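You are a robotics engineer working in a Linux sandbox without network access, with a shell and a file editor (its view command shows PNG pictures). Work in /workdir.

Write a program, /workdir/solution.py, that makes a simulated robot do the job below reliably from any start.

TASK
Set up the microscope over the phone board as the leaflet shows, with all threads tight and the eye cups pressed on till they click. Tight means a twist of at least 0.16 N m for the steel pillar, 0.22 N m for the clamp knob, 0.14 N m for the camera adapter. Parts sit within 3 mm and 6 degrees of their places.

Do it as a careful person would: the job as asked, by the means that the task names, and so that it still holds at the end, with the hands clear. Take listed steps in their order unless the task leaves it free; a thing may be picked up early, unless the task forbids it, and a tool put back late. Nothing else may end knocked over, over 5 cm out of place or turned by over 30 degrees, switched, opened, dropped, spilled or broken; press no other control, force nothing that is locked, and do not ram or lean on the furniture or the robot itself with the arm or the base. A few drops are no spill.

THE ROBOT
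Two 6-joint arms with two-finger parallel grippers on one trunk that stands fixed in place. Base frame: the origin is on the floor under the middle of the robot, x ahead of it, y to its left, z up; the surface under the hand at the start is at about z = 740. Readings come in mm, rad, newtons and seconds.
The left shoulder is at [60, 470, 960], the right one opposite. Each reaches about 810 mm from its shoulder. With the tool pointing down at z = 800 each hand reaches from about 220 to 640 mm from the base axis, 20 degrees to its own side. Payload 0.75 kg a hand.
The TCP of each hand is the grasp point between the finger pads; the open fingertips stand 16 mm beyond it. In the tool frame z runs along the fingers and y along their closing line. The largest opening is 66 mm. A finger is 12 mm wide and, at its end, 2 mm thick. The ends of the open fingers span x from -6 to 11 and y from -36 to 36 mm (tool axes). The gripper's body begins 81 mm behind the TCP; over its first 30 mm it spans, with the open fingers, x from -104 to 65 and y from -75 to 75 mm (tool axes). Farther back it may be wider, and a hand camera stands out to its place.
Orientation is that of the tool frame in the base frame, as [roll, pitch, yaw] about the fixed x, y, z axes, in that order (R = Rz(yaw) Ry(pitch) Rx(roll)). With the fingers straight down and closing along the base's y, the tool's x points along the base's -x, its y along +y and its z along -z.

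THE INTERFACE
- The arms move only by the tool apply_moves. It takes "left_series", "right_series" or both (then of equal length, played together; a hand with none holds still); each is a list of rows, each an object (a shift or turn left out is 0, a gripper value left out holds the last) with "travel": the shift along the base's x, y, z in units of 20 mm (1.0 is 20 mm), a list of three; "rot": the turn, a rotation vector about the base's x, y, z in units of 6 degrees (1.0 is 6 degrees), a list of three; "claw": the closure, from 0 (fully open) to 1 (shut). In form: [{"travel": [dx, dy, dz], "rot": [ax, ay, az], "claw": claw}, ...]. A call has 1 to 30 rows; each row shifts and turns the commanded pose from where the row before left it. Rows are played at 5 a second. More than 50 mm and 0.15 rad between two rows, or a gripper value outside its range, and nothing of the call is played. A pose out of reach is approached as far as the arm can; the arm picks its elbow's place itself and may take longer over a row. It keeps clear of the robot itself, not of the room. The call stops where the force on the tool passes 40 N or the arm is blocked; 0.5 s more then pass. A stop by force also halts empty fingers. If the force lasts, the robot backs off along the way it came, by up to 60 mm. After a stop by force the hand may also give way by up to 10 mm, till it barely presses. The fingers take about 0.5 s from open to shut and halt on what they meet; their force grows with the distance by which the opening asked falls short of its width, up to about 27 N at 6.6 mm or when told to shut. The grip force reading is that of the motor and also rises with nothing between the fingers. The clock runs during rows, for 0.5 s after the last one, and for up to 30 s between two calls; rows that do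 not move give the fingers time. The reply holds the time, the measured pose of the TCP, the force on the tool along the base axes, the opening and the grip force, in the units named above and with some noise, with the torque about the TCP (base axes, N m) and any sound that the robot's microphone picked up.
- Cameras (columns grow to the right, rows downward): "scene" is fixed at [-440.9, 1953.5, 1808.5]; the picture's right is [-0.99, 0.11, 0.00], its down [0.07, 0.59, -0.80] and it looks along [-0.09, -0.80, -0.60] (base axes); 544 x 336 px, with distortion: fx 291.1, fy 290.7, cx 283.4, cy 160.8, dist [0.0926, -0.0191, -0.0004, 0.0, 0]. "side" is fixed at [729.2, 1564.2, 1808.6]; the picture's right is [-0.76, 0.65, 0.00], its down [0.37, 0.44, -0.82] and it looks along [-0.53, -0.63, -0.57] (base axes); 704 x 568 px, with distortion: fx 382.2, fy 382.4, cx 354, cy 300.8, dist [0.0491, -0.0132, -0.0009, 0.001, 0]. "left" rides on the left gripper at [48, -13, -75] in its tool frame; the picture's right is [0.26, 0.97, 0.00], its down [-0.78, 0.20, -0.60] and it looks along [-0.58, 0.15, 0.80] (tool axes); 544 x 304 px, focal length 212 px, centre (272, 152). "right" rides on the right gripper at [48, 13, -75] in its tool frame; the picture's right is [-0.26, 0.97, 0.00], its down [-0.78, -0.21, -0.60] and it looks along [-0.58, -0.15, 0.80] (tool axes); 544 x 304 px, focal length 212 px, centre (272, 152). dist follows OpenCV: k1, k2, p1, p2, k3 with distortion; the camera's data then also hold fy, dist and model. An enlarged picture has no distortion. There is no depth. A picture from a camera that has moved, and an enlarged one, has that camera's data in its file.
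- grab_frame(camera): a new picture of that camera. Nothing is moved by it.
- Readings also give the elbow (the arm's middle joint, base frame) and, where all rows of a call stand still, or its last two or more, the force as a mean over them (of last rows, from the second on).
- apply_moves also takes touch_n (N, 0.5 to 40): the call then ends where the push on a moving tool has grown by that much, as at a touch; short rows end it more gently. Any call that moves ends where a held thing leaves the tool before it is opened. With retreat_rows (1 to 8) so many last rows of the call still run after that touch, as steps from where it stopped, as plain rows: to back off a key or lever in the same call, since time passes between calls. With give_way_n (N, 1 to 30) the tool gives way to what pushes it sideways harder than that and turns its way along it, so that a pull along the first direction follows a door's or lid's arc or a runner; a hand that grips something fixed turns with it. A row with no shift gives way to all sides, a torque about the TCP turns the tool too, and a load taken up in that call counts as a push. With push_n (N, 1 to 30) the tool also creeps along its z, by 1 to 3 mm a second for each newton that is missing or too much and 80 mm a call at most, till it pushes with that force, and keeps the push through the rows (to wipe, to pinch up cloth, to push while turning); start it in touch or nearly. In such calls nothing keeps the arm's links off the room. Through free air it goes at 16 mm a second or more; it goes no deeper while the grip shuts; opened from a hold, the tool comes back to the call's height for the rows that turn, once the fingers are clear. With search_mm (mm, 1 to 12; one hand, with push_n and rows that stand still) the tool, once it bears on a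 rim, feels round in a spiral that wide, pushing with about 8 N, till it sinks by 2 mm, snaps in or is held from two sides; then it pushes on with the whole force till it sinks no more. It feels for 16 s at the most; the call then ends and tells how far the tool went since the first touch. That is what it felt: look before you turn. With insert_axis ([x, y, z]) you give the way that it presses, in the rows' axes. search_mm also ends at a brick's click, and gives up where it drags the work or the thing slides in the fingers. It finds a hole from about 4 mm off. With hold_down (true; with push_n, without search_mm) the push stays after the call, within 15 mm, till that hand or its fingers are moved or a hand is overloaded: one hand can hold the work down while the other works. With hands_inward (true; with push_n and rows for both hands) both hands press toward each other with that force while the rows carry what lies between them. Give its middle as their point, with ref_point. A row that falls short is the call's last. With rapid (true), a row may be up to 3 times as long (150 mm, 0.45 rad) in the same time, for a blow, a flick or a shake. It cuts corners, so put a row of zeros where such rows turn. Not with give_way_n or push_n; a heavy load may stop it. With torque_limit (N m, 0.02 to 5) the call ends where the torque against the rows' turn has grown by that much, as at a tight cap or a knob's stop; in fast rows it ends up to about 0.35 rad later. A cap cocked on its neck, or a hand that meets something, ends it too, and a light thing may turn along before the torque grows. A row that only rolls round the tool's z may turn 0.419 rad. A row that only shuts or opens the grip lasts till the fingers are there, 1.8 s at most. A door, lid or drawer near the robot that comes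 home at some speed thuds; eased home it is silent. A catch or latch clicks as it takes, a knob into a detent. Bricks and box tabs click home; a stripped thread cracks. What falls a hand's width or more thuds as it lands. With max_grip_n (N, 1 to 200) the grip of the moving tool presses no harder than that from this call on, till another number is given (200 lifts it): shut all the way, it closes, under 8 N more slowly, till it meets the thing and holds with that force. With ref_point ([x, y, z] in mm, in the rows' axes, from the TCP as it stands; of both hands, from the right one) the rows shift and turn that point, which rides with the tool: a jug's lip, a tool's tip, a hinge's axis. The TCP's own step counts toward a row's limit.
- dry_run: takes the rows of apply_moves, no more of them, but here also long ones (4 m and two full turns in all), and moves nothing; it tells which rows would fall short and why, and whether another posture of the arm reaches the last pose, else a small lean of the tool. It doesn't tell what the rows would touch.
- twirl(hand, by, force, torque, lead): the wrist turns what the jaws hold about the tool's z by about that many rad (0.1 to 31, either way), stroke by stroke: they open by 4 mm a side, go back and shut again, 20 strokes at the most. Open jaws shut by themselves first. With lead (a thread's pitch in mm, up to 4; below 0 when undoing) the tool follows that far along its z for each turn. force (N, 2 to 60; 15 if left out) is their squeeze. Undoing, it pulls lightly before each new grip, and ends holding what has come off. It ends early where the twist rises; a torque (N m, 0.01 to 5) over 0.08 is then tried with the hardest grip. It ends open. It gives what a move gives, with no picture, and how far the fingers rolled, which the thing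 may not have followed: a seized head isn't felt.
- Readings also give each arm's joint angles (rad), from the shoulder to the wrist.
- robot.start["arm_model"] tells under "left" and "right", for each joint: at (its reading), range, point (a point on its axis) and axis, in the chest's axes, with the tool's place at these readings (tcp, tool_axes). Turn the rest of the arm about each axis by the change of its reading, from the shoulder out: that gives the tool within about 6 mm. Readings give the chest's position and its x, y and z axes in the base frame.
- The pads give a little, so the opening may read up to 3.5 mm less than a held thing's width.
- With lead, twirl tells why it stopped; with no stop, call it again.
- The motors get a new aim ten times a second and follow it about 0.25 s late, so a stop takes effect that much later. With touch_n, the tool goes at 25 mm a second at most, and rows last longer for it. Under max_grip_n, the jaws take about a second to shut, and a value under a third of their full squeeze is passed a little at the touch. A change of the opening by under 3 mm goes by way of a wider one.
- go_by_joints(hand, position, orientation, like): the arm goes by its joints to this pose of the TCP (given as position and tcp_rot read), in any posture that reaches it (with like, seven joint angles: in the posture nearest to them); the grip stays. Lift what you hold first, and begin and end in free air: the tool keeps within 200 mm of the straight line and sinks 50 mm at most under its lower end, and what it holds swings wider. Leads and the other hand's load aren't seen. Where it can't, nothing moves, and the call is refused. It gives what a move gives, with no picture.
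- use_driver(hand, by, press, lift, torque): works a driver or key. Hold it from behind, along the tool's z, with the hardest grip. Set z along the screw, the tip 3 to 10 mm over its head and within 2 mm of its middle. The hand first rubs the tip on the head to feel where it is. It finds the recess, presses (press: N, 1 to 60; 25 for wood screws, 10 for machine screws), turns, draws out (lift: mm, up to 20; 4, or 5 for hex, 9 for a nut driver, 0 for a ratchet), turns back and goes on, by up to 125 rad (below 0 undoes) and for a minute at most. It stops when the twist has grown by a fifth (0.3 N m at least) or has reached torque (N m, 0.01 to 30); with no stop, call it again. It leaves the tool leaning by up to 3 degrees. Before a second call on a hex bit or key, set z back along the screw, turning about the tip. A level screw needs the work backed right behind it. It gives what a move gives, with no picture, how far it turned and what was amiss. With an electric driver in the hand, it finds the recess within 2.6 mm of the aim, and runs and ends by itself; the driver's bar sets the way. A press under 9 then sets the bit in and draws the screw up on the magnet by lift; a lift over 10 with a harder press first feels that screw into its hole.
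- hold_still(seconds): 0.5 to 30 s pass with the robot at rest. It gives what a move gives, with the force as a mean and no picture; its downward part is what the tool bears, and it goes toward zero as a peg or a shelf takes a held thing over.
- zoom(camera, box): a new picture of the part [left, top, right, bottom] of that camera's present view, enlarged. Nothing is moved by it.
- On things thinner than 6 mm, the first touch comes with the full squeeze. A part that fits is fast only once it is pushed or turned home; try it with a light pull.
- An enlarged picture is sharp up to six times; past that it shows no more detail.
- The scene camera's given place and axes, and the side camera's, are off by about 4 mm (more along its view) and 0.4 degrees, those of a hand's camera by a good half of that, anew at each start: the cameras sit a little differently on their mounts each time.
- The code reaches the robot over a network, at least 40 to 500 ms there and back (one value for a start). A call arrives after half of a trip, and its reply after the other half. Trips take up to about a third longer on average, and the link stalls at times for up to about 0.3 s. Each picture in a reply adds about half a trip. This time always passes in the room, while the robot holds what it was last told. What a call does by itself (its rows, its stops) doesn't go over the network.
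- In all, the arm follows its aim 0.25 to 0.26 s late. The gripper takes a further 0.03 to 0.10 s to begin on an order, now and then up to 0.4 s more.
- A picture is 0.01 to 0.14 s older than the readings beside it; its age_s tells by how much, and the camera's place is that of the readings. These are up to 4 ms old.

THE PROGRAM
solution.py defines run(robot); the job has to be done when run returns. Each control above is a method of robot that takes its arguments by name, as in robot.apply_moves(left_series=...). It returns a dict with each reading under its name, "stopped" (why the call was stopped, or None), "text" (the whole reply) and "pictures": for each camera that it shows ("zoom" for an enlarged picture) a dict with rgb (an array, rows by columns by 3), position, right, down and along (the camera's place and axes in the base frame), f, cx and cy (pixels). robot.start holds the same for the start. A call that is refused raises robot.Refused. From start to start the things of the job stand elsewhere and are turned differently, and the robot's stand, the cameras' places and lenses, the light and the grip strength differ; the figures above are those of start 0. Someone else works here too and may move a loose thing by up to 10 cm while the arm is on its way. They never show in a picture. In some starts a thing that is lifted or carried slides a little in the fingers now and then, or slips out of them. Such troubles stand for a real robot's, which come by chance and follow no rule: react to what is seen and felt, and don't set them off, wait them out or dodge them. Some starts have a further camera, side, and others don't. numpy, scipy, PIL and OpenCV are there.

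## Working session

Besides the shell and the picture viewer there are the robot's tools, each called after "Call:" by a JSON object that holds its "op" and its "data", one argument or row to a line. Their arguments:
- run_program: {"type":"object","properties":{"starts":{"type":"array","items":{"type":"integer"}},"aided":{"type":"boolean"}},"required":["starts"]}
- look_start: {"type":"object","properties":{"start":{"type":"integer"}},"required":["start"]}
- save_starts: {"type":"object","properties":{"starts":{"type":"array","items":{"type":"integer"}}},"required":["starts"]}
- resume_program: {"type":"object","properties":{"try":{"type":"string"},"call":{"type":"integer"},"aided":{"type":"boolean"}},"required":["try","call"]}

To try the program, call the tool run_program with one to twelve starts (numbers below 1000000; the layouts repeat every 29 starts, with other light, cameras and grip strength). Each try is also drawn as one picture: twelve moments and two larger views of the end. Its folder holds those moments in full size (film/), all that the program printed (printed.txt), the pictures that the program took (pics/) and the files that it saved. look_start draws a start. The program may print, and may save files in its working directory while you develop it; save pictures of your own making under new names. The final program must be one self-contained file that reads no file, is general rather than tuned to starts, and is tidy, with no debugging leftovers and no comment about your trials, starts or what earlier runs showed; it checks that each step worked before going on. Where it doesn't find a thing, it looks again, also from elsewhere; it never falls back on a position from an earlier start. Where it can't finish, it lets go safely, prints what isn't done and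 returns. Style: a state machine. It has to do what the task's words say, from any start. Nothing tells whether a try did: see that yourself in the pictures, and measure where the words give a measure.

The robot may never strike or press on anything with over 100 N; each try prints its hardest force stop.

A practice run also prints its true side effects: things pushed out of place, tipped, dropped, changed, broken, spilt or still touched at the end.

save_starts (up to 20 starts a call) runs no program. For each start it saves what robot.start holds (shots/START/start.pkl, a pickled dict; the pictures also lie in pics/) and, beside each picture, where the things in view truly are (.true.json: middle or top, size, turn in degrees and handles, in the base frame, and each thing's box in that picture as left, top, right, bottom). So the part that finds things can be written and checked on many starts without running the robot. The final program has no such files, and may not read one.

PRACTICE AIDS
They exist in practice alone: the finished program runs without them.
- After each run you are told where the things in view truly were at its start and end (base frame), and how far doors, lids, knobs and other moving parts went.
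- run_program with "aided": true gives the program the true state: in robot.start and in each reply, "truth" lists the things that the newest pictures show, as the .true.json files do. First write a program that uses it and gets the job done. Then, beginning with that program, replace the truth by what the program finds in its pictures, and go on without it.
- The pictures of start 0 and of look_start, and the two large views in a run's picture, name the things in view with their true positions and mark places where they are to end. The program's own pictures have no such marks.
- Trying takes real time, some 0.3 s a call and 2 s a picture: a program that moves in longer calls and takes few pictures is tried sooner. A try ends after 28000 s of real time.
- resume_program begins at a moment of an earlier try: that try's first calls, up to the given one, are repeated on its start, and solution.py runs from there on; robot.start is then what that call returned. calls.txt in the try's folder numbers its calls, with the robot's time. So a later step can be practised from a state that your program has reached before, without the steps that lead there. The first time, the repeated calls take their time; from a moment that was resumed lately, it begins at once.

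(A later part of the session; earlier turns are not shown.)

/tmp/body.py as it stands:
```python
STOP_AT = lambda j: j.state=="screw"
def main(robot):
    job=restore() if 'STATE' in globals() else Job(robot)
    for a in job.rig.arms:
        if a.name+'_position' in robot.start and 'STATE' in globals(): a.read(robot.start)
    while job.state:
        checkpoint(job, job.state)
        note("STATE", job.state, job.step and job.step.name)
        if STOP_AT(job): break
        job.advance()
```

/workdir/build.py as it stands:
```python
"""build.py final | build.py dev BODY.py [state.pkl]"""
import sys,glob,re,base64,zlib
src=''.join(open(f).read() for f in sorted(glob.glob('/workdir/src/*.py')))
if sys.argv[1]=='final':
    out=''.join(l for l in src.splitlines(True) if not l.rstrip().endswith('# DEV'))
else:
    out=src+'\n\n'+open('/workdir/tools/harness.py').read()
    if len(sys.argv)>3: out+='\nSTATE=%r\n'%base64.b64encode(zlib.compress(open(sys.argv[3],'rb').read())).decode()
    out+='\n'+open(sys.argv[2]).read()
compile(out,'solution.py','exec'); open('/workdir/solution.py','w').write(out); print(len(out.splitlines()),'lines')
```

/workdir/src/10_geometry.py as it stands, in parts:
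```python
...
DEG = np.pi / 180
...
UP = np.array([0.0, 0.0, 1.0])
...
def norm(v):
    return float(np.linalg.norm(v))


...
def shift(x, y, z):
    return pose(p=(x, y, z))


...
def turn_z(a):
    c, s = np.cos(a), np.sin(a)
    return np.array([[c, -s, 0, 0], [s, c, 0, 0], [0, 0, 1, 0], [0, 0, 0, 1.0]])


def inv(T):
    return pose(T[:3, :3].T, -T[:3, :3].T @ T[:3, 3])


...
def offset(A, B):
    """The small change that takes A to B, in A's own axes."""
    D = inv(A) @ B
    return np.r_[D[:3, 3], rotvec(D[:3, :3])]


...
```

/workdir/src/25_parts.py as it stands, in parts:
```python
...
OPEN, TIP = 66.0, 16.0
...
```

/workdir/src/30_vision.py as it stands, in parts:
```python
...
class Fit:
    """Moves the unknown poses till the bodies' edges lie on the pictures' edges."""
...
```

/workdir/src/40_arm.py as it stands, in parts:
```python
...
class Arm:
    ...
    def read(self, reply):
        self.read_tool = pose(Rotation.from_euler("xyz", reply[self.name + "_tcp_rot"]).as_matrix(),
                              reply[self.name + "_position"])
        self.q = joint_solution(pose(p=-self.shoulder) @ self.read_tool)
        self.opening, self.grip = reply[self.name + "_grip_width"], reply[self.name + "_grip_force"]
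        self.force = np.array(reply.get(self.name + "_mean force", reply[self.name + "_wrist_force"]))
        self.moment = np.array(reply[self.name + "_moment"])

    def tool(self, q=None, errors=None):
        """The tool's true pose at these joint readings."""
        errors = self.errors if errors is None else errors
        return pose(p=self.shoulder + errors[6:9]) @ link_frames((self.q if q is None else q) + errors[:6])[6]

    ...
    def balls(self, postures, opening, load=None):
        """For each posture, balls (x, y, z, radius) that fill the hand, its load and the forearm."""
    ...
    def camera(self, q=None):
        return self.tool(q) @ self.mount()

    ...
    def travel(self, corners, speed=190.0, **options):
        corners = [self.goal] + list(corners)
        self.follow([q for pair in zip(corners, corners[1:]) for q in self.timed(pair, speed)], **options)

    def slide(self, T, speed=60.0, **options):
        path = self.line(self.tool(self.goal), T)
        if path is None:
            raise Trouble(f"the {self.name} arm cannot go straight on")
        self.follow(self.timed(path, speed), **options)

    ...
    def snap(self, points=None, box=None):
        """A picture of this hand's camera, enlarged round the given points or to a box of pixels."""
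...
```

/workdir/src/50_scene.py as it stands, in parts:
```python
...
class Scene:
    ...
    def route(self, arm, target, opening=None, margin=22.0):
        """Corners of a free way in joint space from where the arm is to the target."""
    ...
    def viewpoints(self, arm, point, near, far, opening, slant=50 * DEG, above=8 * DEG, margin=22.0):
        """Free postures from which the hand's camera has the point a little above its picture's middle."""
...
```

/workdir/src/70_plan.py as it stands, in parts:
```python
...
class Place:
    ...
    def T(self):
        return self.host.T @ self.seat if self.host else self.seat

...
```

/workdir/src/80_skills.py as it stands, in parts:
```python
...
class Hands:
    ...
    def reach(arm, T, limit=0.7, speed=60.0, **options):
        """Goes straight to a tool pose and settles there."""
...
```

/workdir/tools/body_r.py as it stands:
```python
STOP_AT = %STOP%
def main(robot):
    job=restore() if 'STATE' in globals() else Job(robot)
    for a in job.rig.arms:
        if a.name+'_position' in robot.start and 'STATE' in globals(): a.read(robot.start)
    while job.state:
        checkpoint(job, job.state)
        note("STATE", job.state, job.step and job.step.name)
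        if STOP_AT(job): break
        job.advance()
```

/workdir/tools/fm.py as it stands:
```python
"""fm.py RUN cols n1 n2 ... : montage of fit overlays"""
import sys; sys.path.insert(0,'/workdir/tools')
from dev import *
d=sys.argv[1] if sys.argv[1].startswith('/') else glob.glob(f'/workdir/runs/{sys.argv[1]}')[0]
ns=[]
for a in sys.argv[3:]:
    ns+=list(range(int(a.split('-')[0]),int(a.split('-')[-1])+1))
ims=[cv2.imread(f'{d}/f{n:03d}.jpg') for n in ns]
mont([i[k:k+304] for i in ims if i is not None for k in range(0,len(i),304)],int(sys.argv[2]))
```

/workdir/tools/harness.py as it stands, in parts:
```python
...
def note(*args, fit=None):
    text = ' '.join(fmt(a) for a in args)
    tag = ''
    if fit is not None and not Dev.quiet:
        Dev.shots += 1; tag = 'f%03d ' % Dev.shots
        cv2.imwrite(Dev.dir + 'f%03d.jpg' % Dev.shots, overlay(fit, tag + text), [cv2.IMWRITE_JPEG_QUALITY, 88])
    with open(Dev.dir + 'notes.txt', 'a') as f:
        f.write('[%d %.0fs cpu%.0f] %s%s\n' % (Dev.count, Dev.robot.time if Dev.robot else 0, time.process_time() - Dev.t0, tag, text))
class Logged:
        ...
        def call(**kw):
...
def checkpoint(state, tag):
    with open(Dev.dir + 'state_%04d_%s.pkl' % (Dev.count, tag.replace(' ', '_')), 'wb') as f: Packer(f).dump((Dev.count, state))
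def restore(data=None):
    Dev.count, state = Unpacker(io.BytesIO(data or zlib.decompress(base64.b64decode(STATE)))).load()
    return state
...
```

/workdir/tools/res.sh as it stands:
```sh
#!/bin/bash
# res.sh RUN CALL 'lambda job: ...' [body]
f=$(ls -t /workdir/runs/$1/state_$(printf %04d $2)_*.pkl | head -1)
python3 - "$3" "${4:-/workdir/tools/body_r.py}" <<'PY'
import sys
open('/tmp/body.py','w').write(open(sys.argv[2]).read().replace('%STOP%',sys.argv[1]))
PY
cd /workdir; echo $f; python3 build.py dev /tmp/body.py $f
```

```bash
cd /workdir; for d in $(ls -d runs/* | tail -2); do echo $d; grep "\] left \[\|\] right \[" $d/notes.txt; sed -n '/STATE plan/,$p' $d/notes.txt | grep -v STATE | cut -c1-200; done
```

```text
runs/019_start0
[24 60s cpu3] right [-0.59  0.25 -0.92  2.21 -1.46 -0.66] [ 0.5  -0.41  0.81 -1.59  0.83 -2.25] [ 0.12  0.14 -0.04] [529.61 -63.7 ] -0.35
[45 113s cpu6] left [ 1.39 -0.38  0.84 -2.34  0.78 -4.74] [ 1.92  3.27  2.93 -0.36  2.92  2.91] [ 0.04  0.14 -0.02] [519.93 -58.4 ] 0.82
[79 170s cpu43] plan stage mat right tilt 22 hold 5 total 6.96 pick 2.77 put 3.42 stop 0 [504.93 -58.61 758.  ]
[81 205s cpu43] f041 table stage mat 0.89 [-1.01  1.   -1.9   0.05  0.18 -0.15]
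[87 212s cpu43] close 55.00 56 27.50
[89 214s cpu44] f042 hand stage mat 0.87 [ 0.02  0.14  0.01 -0.01 -0.44  0.07] open 55.00
[91 218s cpu44] f043 hand stage mat 0.87 [ 0.04 -0.17 -0.07  0.01 -0.08 -0.08] open 55.00
[91 218s cpu44] f044 stand base 0.86 arm [-0.37 -0.4   0.16 -0.   -0.07  0.01] play [-0.03 -0.03  0.01  0.   -0.03  0.  ]
[94 223s cpu44] peck 0 [0. 0.] 0.36 [-0.06 -0.23  4.11] [1.52 1.23 3.26] [-4.8 -3.3  6.3] 55.00
[100 229s cpu44] peck 1 [-0.41  0.37] 1.28 [-1.56  0.92  4.64] [0.28 0.34 0.64] [-5.9 -3.8  2.5] 55.00
[101 230s cpu44] sink -5 [0.48 0.34 0.64] [-6.6 -4.4  3.1] 55.00
[106 236s cpu44] f045 stand stage mat 0.87 arm [-0.98  0.19  0.08 -0.04 -0.18 -0.17] play [-0.14  0.61  0.01 -0.15 -0.11 -0.09]
[106 236s cpu44] TRUTH [('stage mat', [503.0, -65.0, 763.0], -90.0, 0, [758.0, 767.0])]
[106 236s cpu45] plan phone board left tilt 0 hold 11 total 18.54 pick 1.44 put 3.14 stop 59 [334.  32. 740.]
[110 245s cpu45] f046 table phone board 0.93 [ 0.06 -0.56  0.81 -0.02  0.08  0.45]
[118 254s cpu45] close 24.80 26 26.90
[120 256s cpu45] f047 hand phone board 0.87 [ 0.12 -0.14 -0.24  0.13  0.13 -0.05] open 24.80
[122 261s cpu46] f048 hand phone board 0.90 [ 0.01 -0.03  0.08  0.18 -0.13  0.01] open 24.80
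[129 269s cpu46] f049 table phone board 0.94 [-0.52 -0.06 -1.58  0.26 -0.1  -0.2 ]
[129 269s cpu46] plan phone board right tilt 22 hold 5 total 8.67 pick 3.29 put 4.61 stop 0 [504.79 -58.   766.  ]
[133 280s cpu46] f050 table phone board 0.97 [ 1.04 -1.24 -1.6  -0.61 -0.08 -0.3 ]
[141 289s cpu46] close 24.80 26 27.20
[143 291s cpu46] f051 hand phone board 0.96 [ 0.06  1.33 -0.64  0.41 -0.24 -0.8 ] open 24.80
[145 296s cpu47] f052 hand phone board 0.96 [ 0.   -0.22 -0.05 -0.18  0.04 -0.12] open 24.80
[145 296s cpu47] f053 stand stage mat 0.89 arm [-0.87 -0.83  0.63  0.    0.03 -0.02] play [ 0.07 -0.36 -0.04  0.02 -0.01  0.  ]
[151 303s cpu47] peck 0 [0. 0.] 0.36 [0.19 0.3  3.02] [ 0.27  0.98 -0.89] [-6.7 -6.   4.1] 24.80
[152 304s cpu47] sink -5 [ 0.58  1.21 -0.78] [-5.1 -5.   3.5] 24.80
[157 309s cpu47] f054 stand phone board 0.96 arm [-0.29  1.04  1.49  0.18 -0.06 -0.04] play [ 0.39  1.07  1.09  0.28 -0.03  0.05]
[157 309s cpu47] TRUTH [('phone board', [503.0, -63.0, 769.0], -90.0, 1, [766.0, 772.0])]
[157 309s cpu48] Traceback (most recent call last):   File "solution.py", line 2145, in run     try: main(Logged(robot))          ~~~~^^^^^^^^^^^^^^^   File "solution.py", line 2157, in main     job.a
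runs/019_start13
[23 57s cpu3] right [ 0.09 -0.03 -0.26  2.63 -0.92  2.38] [-0.49 -0.39  1.3  -0.07  0.41  0.53] [ 0.12 -0.11  0.09] [515.86 -57.21] 0.77
[43 106s cpu6] left [-0.15  0.   -0.39  0.31 -0.38  0.56] [-0.61  1.42 -0.54  2.15 -0.22  0.8 ] [ 0.11  0.02 -0.05] [520.64 -63.32] 0.20
[74 157s cpu30] plan stage mat right tilt 42 hold 7 total 11.45 pick 5.38 put 3.25 stop 0 [505.64 -63.37 758.  ]
[76 185s cpu30] f041 table stage mat 0.87 [-0.32  1.36 -2.27  0.29 -0.01 -0.25]
[82 193s cpu30] close 54.90 56 26.90
[84 195s cpu31] f042 hand stage mat 0.87 [ 0.09  0.3   0.57 -0.15  0.16 -0.05] open 54.90
[86 201s cpu31] f043 hand stage mat 0.89 [ 0.02  0.06 -0.04 -0.03  0.07 -0.01] open 54.90
[86 201s cpu31] f044 stand base 0.69 arm [ 1.09 -0.13  0.02  0.07 -0.09  0.09] play [ 0.07 -0.01 -0.    0.02 -0.02  0.  ]
[92 208s cpu31] peck 0 [0. 0.] 1.58 [1.47 0.4  6.31] [2.56 0.47 4.  ] [-3.8 -3.1  4.7] 54.90
[95 212s cpu31] peck 1 [-0.41  0.37] 0.30 [-0.36  0.08  4.96] [-0.2   0.93  0.62] [-6.2 -4.1  5. ] 54.90
[96 213s cpu31] sink -5 [-0.07  0.94  0.62] [-6.6 -6.8  7.6] 54.90
[101 218s cpu32] f045 stand stage mat 0.80 arm [ 0.68  0.79  0.95 -0.04  0.11  0.02] play [ 0.4  -0.01  0.    0.1  -0.05  0.02]
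[101 218s cpu32] TRUTH [('stage mat', [503.0, -65.0, 763.0], 90.0, 0, [758.0, 767.0])]
[101 218s cpu32] plan phone board left tilt 0 hold 11 total 19.28 pick 1.43 put 2.98 stop 49 [328.  74. 740.]
[105 229s cpu32] f046 table phone board 0.93 [ 1.06 -0.67  0.24  0.29 -0.12  0.03]
[109 235s cpu32] close 24.80 26 27.30
[111 237s cpu33] f047 hand phone board 0.85 [ 0.1  -0.02  0.51  0.11  0.52 -0.32] open 24.80
[113 241s cpu33] f048 hand phone board 0.89 [-0.02  0.12  0.13  0.04  0.18 -0.01] open 24.80
[122 252s cpu33] f049 table phone board 0.95 [-0.05 -0.27 -1.79  0.46 -0.1   0.28]
[122 252s cpu33] plan phone board right tilt -25 hold 9 total 9.59 pick 3.58 put 4.41 stop 0 [506.04 -63.38 766.  ]
[126 263s cpu34] f050 table phone board 0.87 [ 0.3  -1.96 -0.91 -0.44 -0.03 -0.12]
[134 273s cpu34] close 24.80 26 27.20
[136 274s cpu34] f051 hand phone board 0.91 [-0.03 -1.05 -1.25 -0.21 -0.14  0.51] open 24.80
[138 278s cpu34] f052 hand phone board 0.93 [-0.11 -0.02 -0.21 -0.18 -0.14 -0.15] open 24.80
[138 278s cpu34] f053 stand stage mat 0.95 arm [ 0.24  0.27  0.76 -0.1   0.1  -0.22] play [-0.04  0.43  0.25 -0.01 -0.   -0.19]
[144 286s cpu34] peck 0 [0. 0.] 0.62 [ 0.21 -0.55  2.56] [ 0.04 -1.38 -0.16] [-3.4 -3.6  5.9] 24.80
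[145 287s cpu34] sink -5 [ 0.14 -1.38 -0.26] [-4.4 -3.4  5.7] 24.80
[150 292s cpu34] f054 stand phone board 0.92 arm [-0.68 -2.08  0.41 -1.02  0.12 -0.15] play [-0.66 -2.42 -0.26 -0.82  0.23 -0.03]
[150 292s cpu34] TRUTH [('phone board', [503.0, -67.0, 769.0], -90.0, 1, [766.0, 772.0])]
[150 292s cpu36] plan spot lamp right tilt -90 hold 26 total 39.93 pick 2.81 put 1.96 stop 14 [310.63 -60.65 745.2 ]
[152 300s cpu36] f055 table spot lamp 0.78 [ 1.21  1.27 -0.24  0.76 -0.31  2.95]
[160 310s cpu36] close 12.70 13.80 26.50
[162 312s cpu36] f056 hand spot lamp 0.74 [-0.27  2.76  0.38 -0.5   0.86 -0.54] open 12.70
[164 317s cpu36] f057 hand spot lamp 0.80 [-0.31 -0.21 -0.05 -0.57 -0.09 -0.38] open 12.70
[175 330s cpu36] f058 table spot lamp 0.84 [ 1.   -2.66 -1.9  -0.92  0.57  5.45]
[175 330s cpu38] plan spot lamp right tilt -55 hold 28 total 28.52 pick 3.21 put 2.78 stop 150 [ 505.87 -129.37  758.  ]
[177 334s cpu38] f059 table spot lamp 0.73 [-0.36  2.29  0.25 -0.07  0.2  -3.13]
[188 347s cpu38] close 12.50 13.80 27.80
[190 349s cpu38] f060 hand spot lamp 0.78 [-0.32 -0.1   0.91  0.82  0.88 -1.12] open 12.50
[192 355s cpu38] f061 hand spot lamp 0.79 [ 0.37  0.34  0.21  1.15 -0.47 -1.05] open 12.50
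[192 355s cpu39] f062 stand base 0.90 arm [ 0.24 -0.03 -0.09 -0.03 -0.09 -0.06] play [-0.11 -0.1  -0.04 -0.01 -0.03  0.  ]
[198 363s cpu39] peck 0 [0. 0.] 0.92 [ 0.91  0.12 18.29] [ 0.12 -2.21 14.62] [-5.8 -4.6  6.8] 12.50
[204 370s cpu39] peck 1 [-0.41  0.37] 0.55 [-0.46 -0.1  18.94] [-0.9  -1.28 12.18] [-1.6 -1.5  2. ] 12.50
[205 372s cpu39] sink -5 [-0.75 -2.29  0.97] [-6.5 -4.6  8.6] 12.50
[210 377s cpu39] f063 stand spot lamp 0.81 arm [-0.24 -2.03  0.67 -0.7   0.61 -1.56] play [-0.11 -1.47  0.46 -0.66  0.41 -1.56]
[210 377s cpu39] TRUTH [('spot lamp', [503.0, -126.0, 798.0], 89.0, 0, [758.0, 839.0]), ('spot lamp', [504.0, -497.0, 748.0], 43.0, 87, [735.0, 761.0])]
[210 377s cpu40] plan spot lamp right tilt 55 hold 68 total 14.38 pick 1.19 put 3.06 stop 151 [ 505.87 -129.37  758.  ]
[213 388s cpu40] f064 stand spot lamp 0.71 arm [-1.05 -0.67  1.06  0.51  0.19  0.54] play [-1.09  0.15  0.23  0.87 -0.14  0.46]
[222 399s cpu40] close 13.40 13.80 27.00
[224 401s cpu40] f065 hand spot lamp 0.66 [ 2.11  0.59  0.28  0.84 -3.3  -0.45] open 13.40
[227 410s cpu41] f066 hand spot lamp 0.74 [ 0.96  1.19 -0.02  1.33 -1.36  0.77] open 13.30
[227 410s cpu41] f067 stand base 0.75 arm [ 0.79  0.58  0.38 -0.08  0.1   0.18] play [ 0.   -0.01 -0.01  0.01  0.02  0.  ]
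[233 418s cpu41] peck 0 [0. 0.] 0.86 [ 0.31  0.76 17.09] [-3.87 -0.95 17.15] [-3.7 -2.4  6.3] 13.30
[239 424s cpu41] peck 1 [-0.41  0.37] 0.75 [-1.02  0.76 18.72] [ 0.03 -0.82 14.29] [-5.9 -3.9  6.3] 13.20
[245 431s cpu41] peck 2 [ 0.07 -0.77] 1.32 [-0.11  0.49 16.89] [ 1.14 -0.16 10.1 ] [-2.7 -1.9  2.1] 12.80
[246 433s cpu41] sink -5 [ 0.14 -1.12  0.82] [-10.2  -7.8  10.2] 12.70
[251 438s cpu41] f068 stand spot lamp 0.79 arm [-1.21 -0.11  1.66  1.06 -0.06  0.01] play [-0.88  0.14  0.61  1.    0.04  0.07]
[251 438s cpu41] TRUTH [('spot lamp', [499.0, -131.0, 798.0], -180.0, 0, [758.0, 839.0]), ('spot lamp', [504.0, -497.0, 748.0], 43.0, 87, [735.0, 761.0])]
[251 438s cpu42] plan spot lamp right tilt 35 hold 51 total 2.51 pick 0.77 put 1.50 stop 0 [505.4    2.63 758.  ]
[253 446s cpu42] f069 stand spot lamp 0.82 arm [-0.28 -0.01 -0.08 -0.19 -0.95 -0.21] play [ 0.17  0.06 -0.72 -0.21 -0.95 -0.25]
[258 453s cpu42] close 13.00 13.80 27.10
[260 455s cpu42] f070 hand spot lamp 0.76 [-0.36  0.35  0.66 -0.04  0.81  0.07] open 13.00
[262 461s cpu43] f071 hand spot lamp 0.75 [ 0.51 -0.1  -0.19 -0.06 -0.32  0.15] open 13.00
[262 461s cpu43] f072 stand base 0.93 arm [ 0.19  0.47  0.14 -0.15  0.04 -0.03] play [ 0.02  0.04  0.   -0.06  0.02 -0.  ]
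[268 469s cpu43] peck 0 [0. 0.] 2.22 [-0.68 -2.05 16.26] [ 0.26 -0.06 11.66] [-2.4 -0.9  1.4] 13.00
[269 470s cpu43] sink -5 [-0.44  0.58  0.44] [-1.8 -2.3  5.2] 13.00
[274 476s cpu43] f073 stand spot lamp 0.77 arm [-1.97 -0.01 -0.53 -0.29 -0.61 -0.2 ] play [-1.21  0.2  -0.28 -0.28 -0.64 -0.12]
[274 476s cpu43] TRUTH [('spot lamp', [503.0, -3.0, 798.0], -90.0, 0, [758.0, 839.0]), ('spot lamp', [504.0, -497.0, 748.0], 43.0, 87, [735.0, 761.0])]
[274 476s cpu44] plan spot lamp right tilt 90 hold 75 total 15.11 pick 1.88 put 1.96 stop 38 [310.63 -60.65 745.2 ]
[277 485s cpu44] f074 table spot lamp 0.75 [-0.22  0.59 -1.5  -0.73  0.39 -3.36]
[283 493s cpu44] close 12.50 13.80 27.40
[285 495s cpu44] f075 hand spot lamp 0.63 [-0.44 -0.69  0.49 -0.03  0.53  0.09] open 12.50
[287 501s cpu45] f076 hand spot lamp 0.63 [-0.84 -0.83  0.19 -0.82  0.82  0.34] open 12.50
[295 510s cpu45] f077 table spot lamp 0.81 [ 0.12 -3.6  -0.68 -3.6  -0.51 -4.06]
[295 510s cpu45] plan spot lamp right tilt -55 hold 28 total 5.17 pick 3.17 put 0.78 stop 0 [ 505.87 -129.37  758.  ]
[298 519s cpu45] f078 table spot lamp 0.79 [ 0.37  4.31 -0.67  2.42 -0.14  5.58]
[306 529s cpu45] close 12.40 13.80 26.80
[308 530s cpu45] f079 hand spot lamp 0.79 [-0.37  0.46  0.13  0.8   0.7   0.73] open 12.40
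[310 537s cpu46] f080 hand spot lamp 0.77 [ 0.19  0.25  0.15  0.04 -0.55  0.01] open 12.50
[310 537s cpu46] f081 stand base 0.87 arm [ 0.54 -0.22  0.03 -0.05 -0.06 -0.07] play [-0.11 -0.06 -0.   -0.03 -0.08  0.  ]
[316 545s cpu46] peck 0 [0. 0.] 0.28 [-0.26 -0.06 17.73] [-0.91 -0.12  9.04] [-2.3 -2.3  2.4] 12.50
[317 547s cpu46] sink -5 [-0.81 -0.74  1.37] [-6.  -4.7  8.6] 12.40
[322 552s cpu46] f082 stand spot lamp 0.83 arm [-1.09  0.08  0.65  0.72  0.96 -0.29] play [-0.67  0.81  0.81  0.78  0.81 -0.27]
[322 552s cpu46] TRUTH [('spot lamp', [503.0, -3.0, 798.0], -90.0, 0, [758.0, 839.0]), ('spot lamp', [503.0, -126.0, 798.0], 93.0, 0, [758.0, 839.0])]
[322 552s cpu46] plan steel pillar right tilt 45 hold 9 total 4.24 pick 0.56 put 3.27 stop 0 [595.64 -63.05 758.  ]
[324 558s cpu47] f083 table steel pillar 0.68 [-0.17 -0.19 -1.26 -0.06 -0.06  0.  ]
[333 569s cpu47] close 19.60 19.90 27.30
[335 571s cpu47] f084 hand steel pillar 0.72 [ 0.73  0.05 -0.39  0.13 -0.32 -0.  ] open 19.60
[337 576s cpu47] f085 hand steel pillar 0.70 [-1.15  0.39 -0.17  0.15  0.51 -0.  ] open 19.60
[337 576s cpu47] f086 stand base 0.00 arm [-1.29  0.81  1.02  0.1   0.13  0.01] play [ 0.  0.  0.  0.  0. -0.]
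[343 584s cpu47] peck 0 [0. 0.] 0.67 [ 0.18 -0.65 14.59] [ 2.73 -1.08 14.53] [-0.1 -0.2  5.4] 19.60
```

```bash
cd /workdir && python3 tools/fm.py 019_start13 3 54 55 56 60 62 65 67 83 84 85 86 82
```

```text
(no output)
```

View /tmp/m.png

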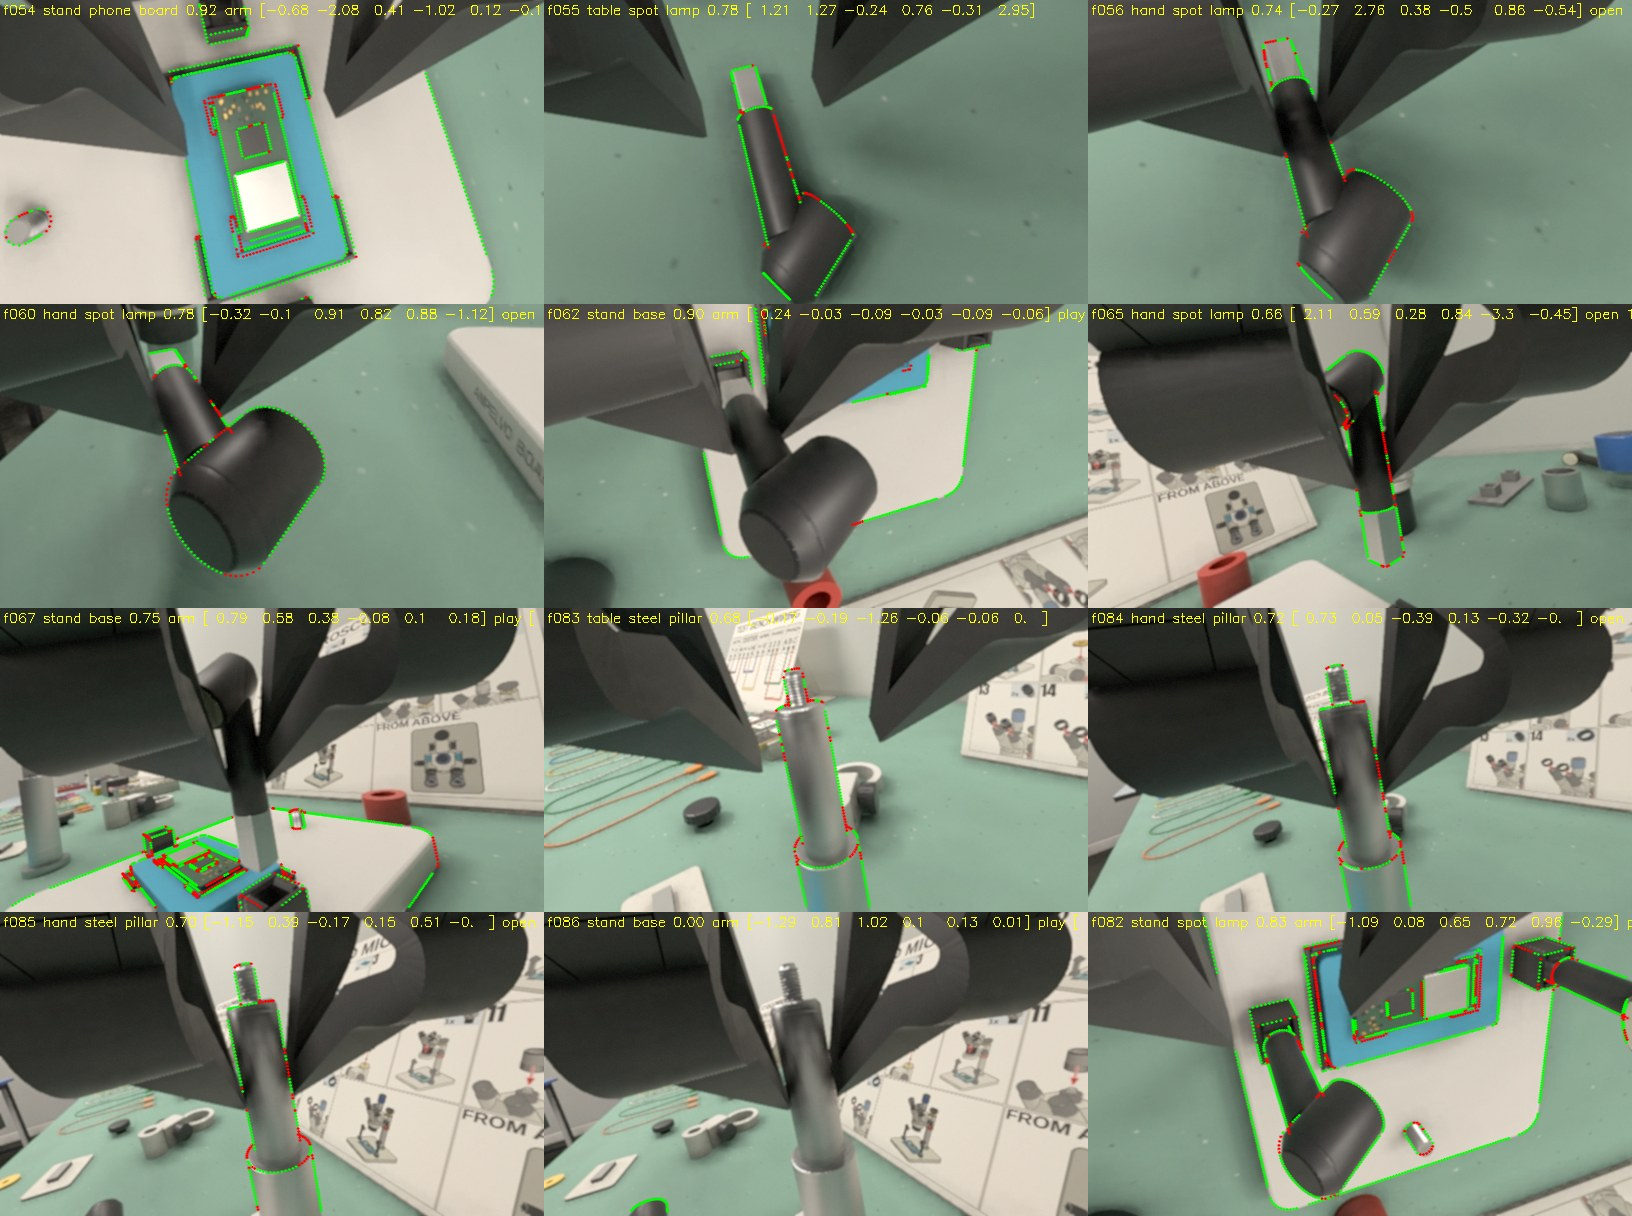

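```bash
cd /workdir && cat > tools/body_x1.py <<'EOF'
def main(robot):
    job=restore()
    for a in job.rig.arms:
        if a.name+'_position' in robot.start: a.read(robot.start)
    leg=job.leg; arm=leg.arm; goal=job.goal
    def st(tag):
        tr=[(t['centre'],t['yaw'],t['tilt'],t['foot_top_z']) for t in robot.truth if t['name']==leg.thing.name]
        note(tag,offset(goal,arm.tool()@arm.held.T)*np.r_[1,1,1,57,57,57],arm.force,arm.moment,arm.opening)
    job.hands.reach(arm,goal@shift(0,0,16)@inv(arm.held.T),0.7,30); st('over')
    r=job.rig.call('apply_moves',right_series=[{}]*2,push_n=8,search_mm=5,insert_axis=[0,0,-1]); st('search'); note(r['text'])
    arm.snap(); note([t for t in robot.truth if t['name']==leg.thing.name])
    r=job.rig.call('apply_moves',right_series=[{}]*2); st('still')
    r=job.rig.call('apply_moves',right_series=[{}]*2); st('still')
    checkpoint(job,'x')
EOF
tools/res.sh 019_start13 337 '' tools/body_x1.py
```

```text
/workdir/runs/019_start13/state_0337_put.pkl
2163 lines
```

Call:
{"op": "resume_program", "data": {
  "try": "019_start13",
  "call": 337,
  "aided": true
}}

```text
start 13: the program ran to its end; ended at 603 s after 9 calls; force stops 0; side effects: ms pillar is still touched; picture: runs/020_start13/film.png
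truly, at the start (base frame, mm): stage mat middle [352.0, 154.0, 745.0], turned 82.0 degrees; phone board middle [375.0, 278.0, 754.0], turned -101.0 degrees; red collar middle [673.0, -97.0, 752.0], turned 99.0 degrees; focus arm middle [556.0, 264.0, 760.0], turned 122.0 degrees; brass washer middle [292.0, 324.0, 742.0], turned -131.0 degrees; microscope head middle [619.0, -254.0, 804.0], turned -23.0 degrees; eyepiece middle [289.0, -12.0, 765.0], turned -113.0 degrees; eyepiece middle [434.0, -328.0, 765.0], turned -163.0 degrees; blue camera middle [463.0, -419.0, 767.0], turned -148.0 degrees; spot lamp middle [351.0, -398.0, 748.0], turned -63.0 degrees; spot lamp middle [504.0, -497.0, 748.0], turned 43.0 degrees; steel pillar middle [428.0, 134.0, 826.0], turned 103.0 degrees; clamp knob middle [445.0, 382.0, 751.0], turned 57.0 degrees; eye cup middle [355.0, -201.0, 748.0], turned -65.0 degrees; eye cup middle [425.0, -224.0, 748.0], turned 154.0 degrees; camera adapter middle [500.0, -350.0, 757.0], turned 64.0 degrees
truly, at the end (base frame, mm): stage mat middle [503.0, -65.0, 763.0], turned 90.0 degrees; phone board middle [503.0, -67.0, 769.0], turned -90.0 degrees; red collar middle [673.0, -97.0, 752.0], turned 99.0 degrees; focus arm middle [556.0, 264.0, 760.0], turned 122.0 degrees; brass washer middle [292.0, 324.0, 742.0], turned -131.0 degrees; microscope head middle [619.0, -254.0, 804.0], turned -23.0 degrees; eyepiece middle [289.0, -12.0, 765.0], turned -113.0 degrees; eyepiece middle [434.0, -328.0, 765.0], turned -163.0 degrees; blue camera middle [463.0, -419.0, 767.0], turned -148.0 degrees; spot lamp middle [503.0, -3.0, 798.0], turned -90.0 degrees; spot lamp middle [503.0, -126.0, 798.0], turned 93.0 degrees; steel pillar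 middle [593.0, -72.0, 858.0], turned 124.0 degrees; clamp knob middle [445.0, 382.0, 751.0], turned 57.0 degrees; eye cup middle [355.0, -201.0, 748.0], turned -65.0 degrees; eye cup middle [425.0, -224.0, 748.0], turned 154.0 degrees; camera adapter middle [500.0, -350.0, 757.0], turned 64.0 degrees
```

```bash
cd /workdir; cut -c1-1500 $(ls -d runs/* | tail -1)/notes.txt
```

```text
[342 582s cpu0] over [-0.43  0.01 14.4   0.02  0.03 -0.17] [10.4  4.2 -2.5] [-0.07 -0.12 -0.02] 19.30
[343 600s cpu0] REPLY apply_moves None the right tool went since the first touch: [1.1, -8.9, -1.6]
[343 600s cpu0] search [-1.08 -3.83 13.22 -0.5  -2.43  1.26] [0.36 0.48 4.8 ] [0.08 0.27 0.05] 19.30
[343 600s cpu0] time_s: 600.2 left_position: [299.3, 429.8, 1076.0] left_tcp_rot: [3.14, -0.014, -3.142] left_wrist_force: [0.4, 0.9, 1.0] left_mean force: [0.01, 0.01, -0.02] left_moment: [-0.01, 0.04, 0.0] left_grip_width: 44.0 left_grip_force: 0.0 left_joint angles: [0.164, -0.374, 0.0, 1.895, 0.002, 1.635, 0.164] left_elbow: [8.0, 480.0, 1259.8] right_position: [588.7, -71.9, 896.1] right_tcp_rot: [-3.072, 0.785, -1.696] right_wrist_force: [5.1, 3.6, 6.8] right_mean force: [0.36, 0.48, 4.8] right_moment: [0.08, 0.27, 0.05] right_grip_width: 19.3 right_grip_force: 27.0 right_joint angles: [0.482, 0.88, 0.0, 0.922, 0.745, 0.916, -1.274] right_elbow: [297.7, -342.8, 1105.4] right joints allow a turn about the tool's z of: [4.363, -1.745] the right tool went since the first touch: [1.1, -8.9, -1.6] chest position: [0.0, 0.1, 959.8] chest axes: [[1.0, 0.0, 0.0002], [0.0, 1.0, 0.0], [-0.0002, 0.0, 1.0]]
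[344 600s cpu0] [{'name': 'steel pillar', 'centre': [592.0, -71.0, 858.0], 'size': [40.0, 38.0, 173.0], 'yaw': 124.0, 'tilt': 3, 'foot_top_z': [771.0, 946.0]}]
[345 602s cpu0] still [-1.37 -3.92 13.22 -0.51 -2.43  1.26] [3.95 3.61 6.92] [0.12 0.29 0.03] 19.30
[346 603s cpu0] still [-1.54 -4.07 13.22 -0.51 -2.43  1.26] [3.47 3.63 6.7 ] [0.14 0.3  0.03] 19.30
```

```bash
cd /workdir && ls runs/020_start13/film runs/020_start13/pics; cat > tools/body_x1.py <<'EOF'
def side_look(job,point,tag,dist=130,el=12,arm=None):
    "left camera looks level at a point"
    arm=job.rig.left; sc=job.scene
    if not getattr(job,'watching',None) is tag:
        Q=np.vstack([sc.viewpoints(arm,point,dist,dist+120,OPEN,88*DEG,0*DEG,15) for _ in range(6)])
        o=job.rig.right; mid,rad=o.balls(o.q[None],o.opening); 
        def ok(q):
            m,r=arm.balls(q[None],OPEN); return (np.linalg.norm(m[0][:,None]-mid[0],axis=2)-r[:,None]-rad).min()>50
        Q=[q for q in Q if ok(q)]
        q=min(Q,key=lambda q:abs(arm.camera(q)[2,2]+np.sin(el*DEG))*500+norm(arm.camera(q)[:3,3]-point))
        arm.travel(sc.route(arm,q,OPEN),opening=OPEN); job.watching=tag
    return arm.snap(point+np.array(list(itertools.product((-25,25),repeat=3))))
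def main(robot):
    job=restore()
    for a in job.rig.arms:
        if a.name+'_position' in robot.start: a.read(robot.start)
    leg=job.leg; arm=leg.arm; goal=job.goal; P=leg.target.T[:3,3]+10*UP; w='w'
    def st(tag,look=True):
        fit=None
        if look: fit=Fit([side_look(job,P,w)],[],[])
        tr=[(t['centre'],t['yaw'],t['tilt'],t['foot_top_z']) for t in robot.truth if t['name']==leg.thing.name]
        note(tag,offset(goal,arm.tool()@arm.held.T)*np.r_[1,1,1,57,57,57],arm.force,arm.moment,arm.opening,tr,fit=fit)
    st('hover')
    job.hands.reach(arm,goal@shift(0,0,19)@inv(arm.held.T),0.7,30); st('over')
    arm.slide(goal@shift(0,0,8)@inv(arm.held.T),12); st('down')
    a=0
    for k in range(3):
        a-=30*DEG
        arm.slide(goal@shift(0,0,6)@turn_z(a)@inv(arm.held.T),60); st('turn')
    checkpoint(job,'x')
EOF
tools/res.sh 019_start13 337 '' tools/body_x1.py
```

```text
runs/020_start13/film:
00_0s.png
01_34s.png
02_65s.png
03_95s.png
04_121s.png
05_157s.png
06_205s.png
07_258s.png
08_319s.png
09_395s.png
10_495s.png
11_603s.png

runs/020_start13/pics:
379_zoom.json
379_zoom.png
387_right.json
387_right.png
/workdir/runs/019_start13/state_0337_put.pkl
2179 lines
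```

Call:
{"op": "resume_program", "data": {
  "try": "019_start13",
  "call": 337,
  "aided": true
}}

```text
start 13: the program ran to its end; ended at 597 s after 16 calls; force stops 0; side effects: ms pillar is still touched; picture: runs/021_start13/film.png
truly, at the start (base frame, mm): stage mat middle [352.0, 154.0, 745.0], turned 82.0 degrees; phone board middle [375.0, 278.0, 754.0], turned -101.0 degrees; red collar middle [673.0, -97.0, 752.0], turned 99.0 degrees; focus arm middle [556.0, 264.0, 760.0], turned 122.0 degrees; brass washer middle [292.0, 324.0, 742.0], turned -131.0 degrees; microscope head middle [619.0, -254.0, 804.0], turned -23.0 degrees; eyepiece middle [289.0, -12.0, 765.0], turned -113.0 degrees; eyepiece middle [434.0, -328.0, 765.0], turned -163.0 degrees; blue camera middle [463.0, -419.0, 767.0], turned -148.0 degrees; spot lamp middle [351.0, -398.0, 748.0], turned -63.0 degrees; spot lamp middle [504.0, -497.0, 748.0], turned 43.0 degrees; steel pillar middle [428.0, 134.0, 826.0], turned 103.0 degrees; clamp knob middle [445.0, 382.0, 751.0], turned 57.0 degrees; eye cup middle [355.0, -201.0, 748.0], turned -65.0 degrees; eye cup middle [425.0, -224.0, 748.0], turned 154.0 degrees; camera adapter middle [500.0, -350.0, 757.0], turned 64.0 degrees
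truly, at the end (base frame, mm): stage mat middle [504.0, -66.0, 763.0], turned 89.0 degrees; phone board middle [503.0, -68.0, 769.0], turned -91.0 degrees; red collar middle [673.0, -97.0, 752.0], turned 99.0 degrees; focus arm middle [556.0, 264.0, 760.0], turned 122.0 degrees; brass washer middle [292.0, 324.0, 742.0], turned -131.0 degrees; microscope head middle [619.0, -254.0, 804.0], turned -23.0 degrees; eyepiece middle [289.0, -12.0, 765.0], turned -113.0 degrees; eyepiece middle [434.0, -328.0, 765.0], turned -163.0 degrees; blue camera middle [463.0, -419.0, 767.0], turned -148.0 degrees; spot lamp middle [504.0, -5.0, 798.0], turned -91.0 degrees; spot lamp middle [502.0, -127.0, 798.0], turned 92.0 degrees; steel pillar middle [593.0, -67.0, 850.0], turned 30.0 degrees; clamp knob middle [445.0, 382.0, 751.0], turned 57.0 degrees; eye cup middle [355.0, -201.0, 748.0], turned -65.0 degrees; eye cup middle [425.0, -224.0, 748.0], turned 154.0 degrees; microscope base middle [518.0, -66.0, 757.0], turned -91.0 degrees
```

```bash
cd /workdir; d=$(ls -d runs/* | tail -1); cut -c1-600 $d/notes.txt; python3 tools/fm.py ${d#runs/} 3 1-6
```

```text
[339 582s cpu0] f001 hover [-8.78 -1.68 17.39  0.13  1.71 -0.37] [ 0.2 -0.7 -2.3] [0.01 0.05 0.05] 19.70 [([592.0, -72.0, 861.0], 118.0, 1, [775.0, 948.0])]
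[345 587s cpu0] f002 over [-0.72  3.08 16.52  0.37  0.27  0.4 ] [ 3.1  2.1 -5.9] [-0.06 -0.06 -0.03] 19.70 [([589.0, -66.0, 861.0], 119.0, 1, [774.0, 947.0])]
[347 589s cpu0] f003 down [-0.93 -1.    9.36 -0.03  0.15 -0.29] [ 0.6  1.4 -1.8] [-0.04  0.02  0.04] 19.70 [([593.0, -66.0, 853.0], 118.0, 1, [766.0, 940.0])]
[349 592s cpu0] f004 turn [  0.6   -1.29   6.19   0.26  -0.4  -29.85] [ 8.6  6.  -3. ] [-0.09  0.09  0.09] 19.70 [([593.0, -66.0, 850.0], 89.0, 0, [764.0, 937.0])]
[351 594s cpu0] f005 turn [ -1.01  -0.72   6.33   0.58  -0.18 -59.66] [ 3.5 -0.7 -4.7] [-0.1  -0.12  0.07] 19.70 [([593.0, -67.0, 850.0], 60.0, 0, [764.0, 937.0])]
[353 597s cpu0] f006 turn [  0.35  -0.88   6.51   0.98   0.04 -89.01] [-2.8 -6.6 -4.4] [-0.07 -0.11  0.1 ] 19.70 [([593.0, -67.0, 850.0], 30.0, 0, [764.0, 937.0])]
```

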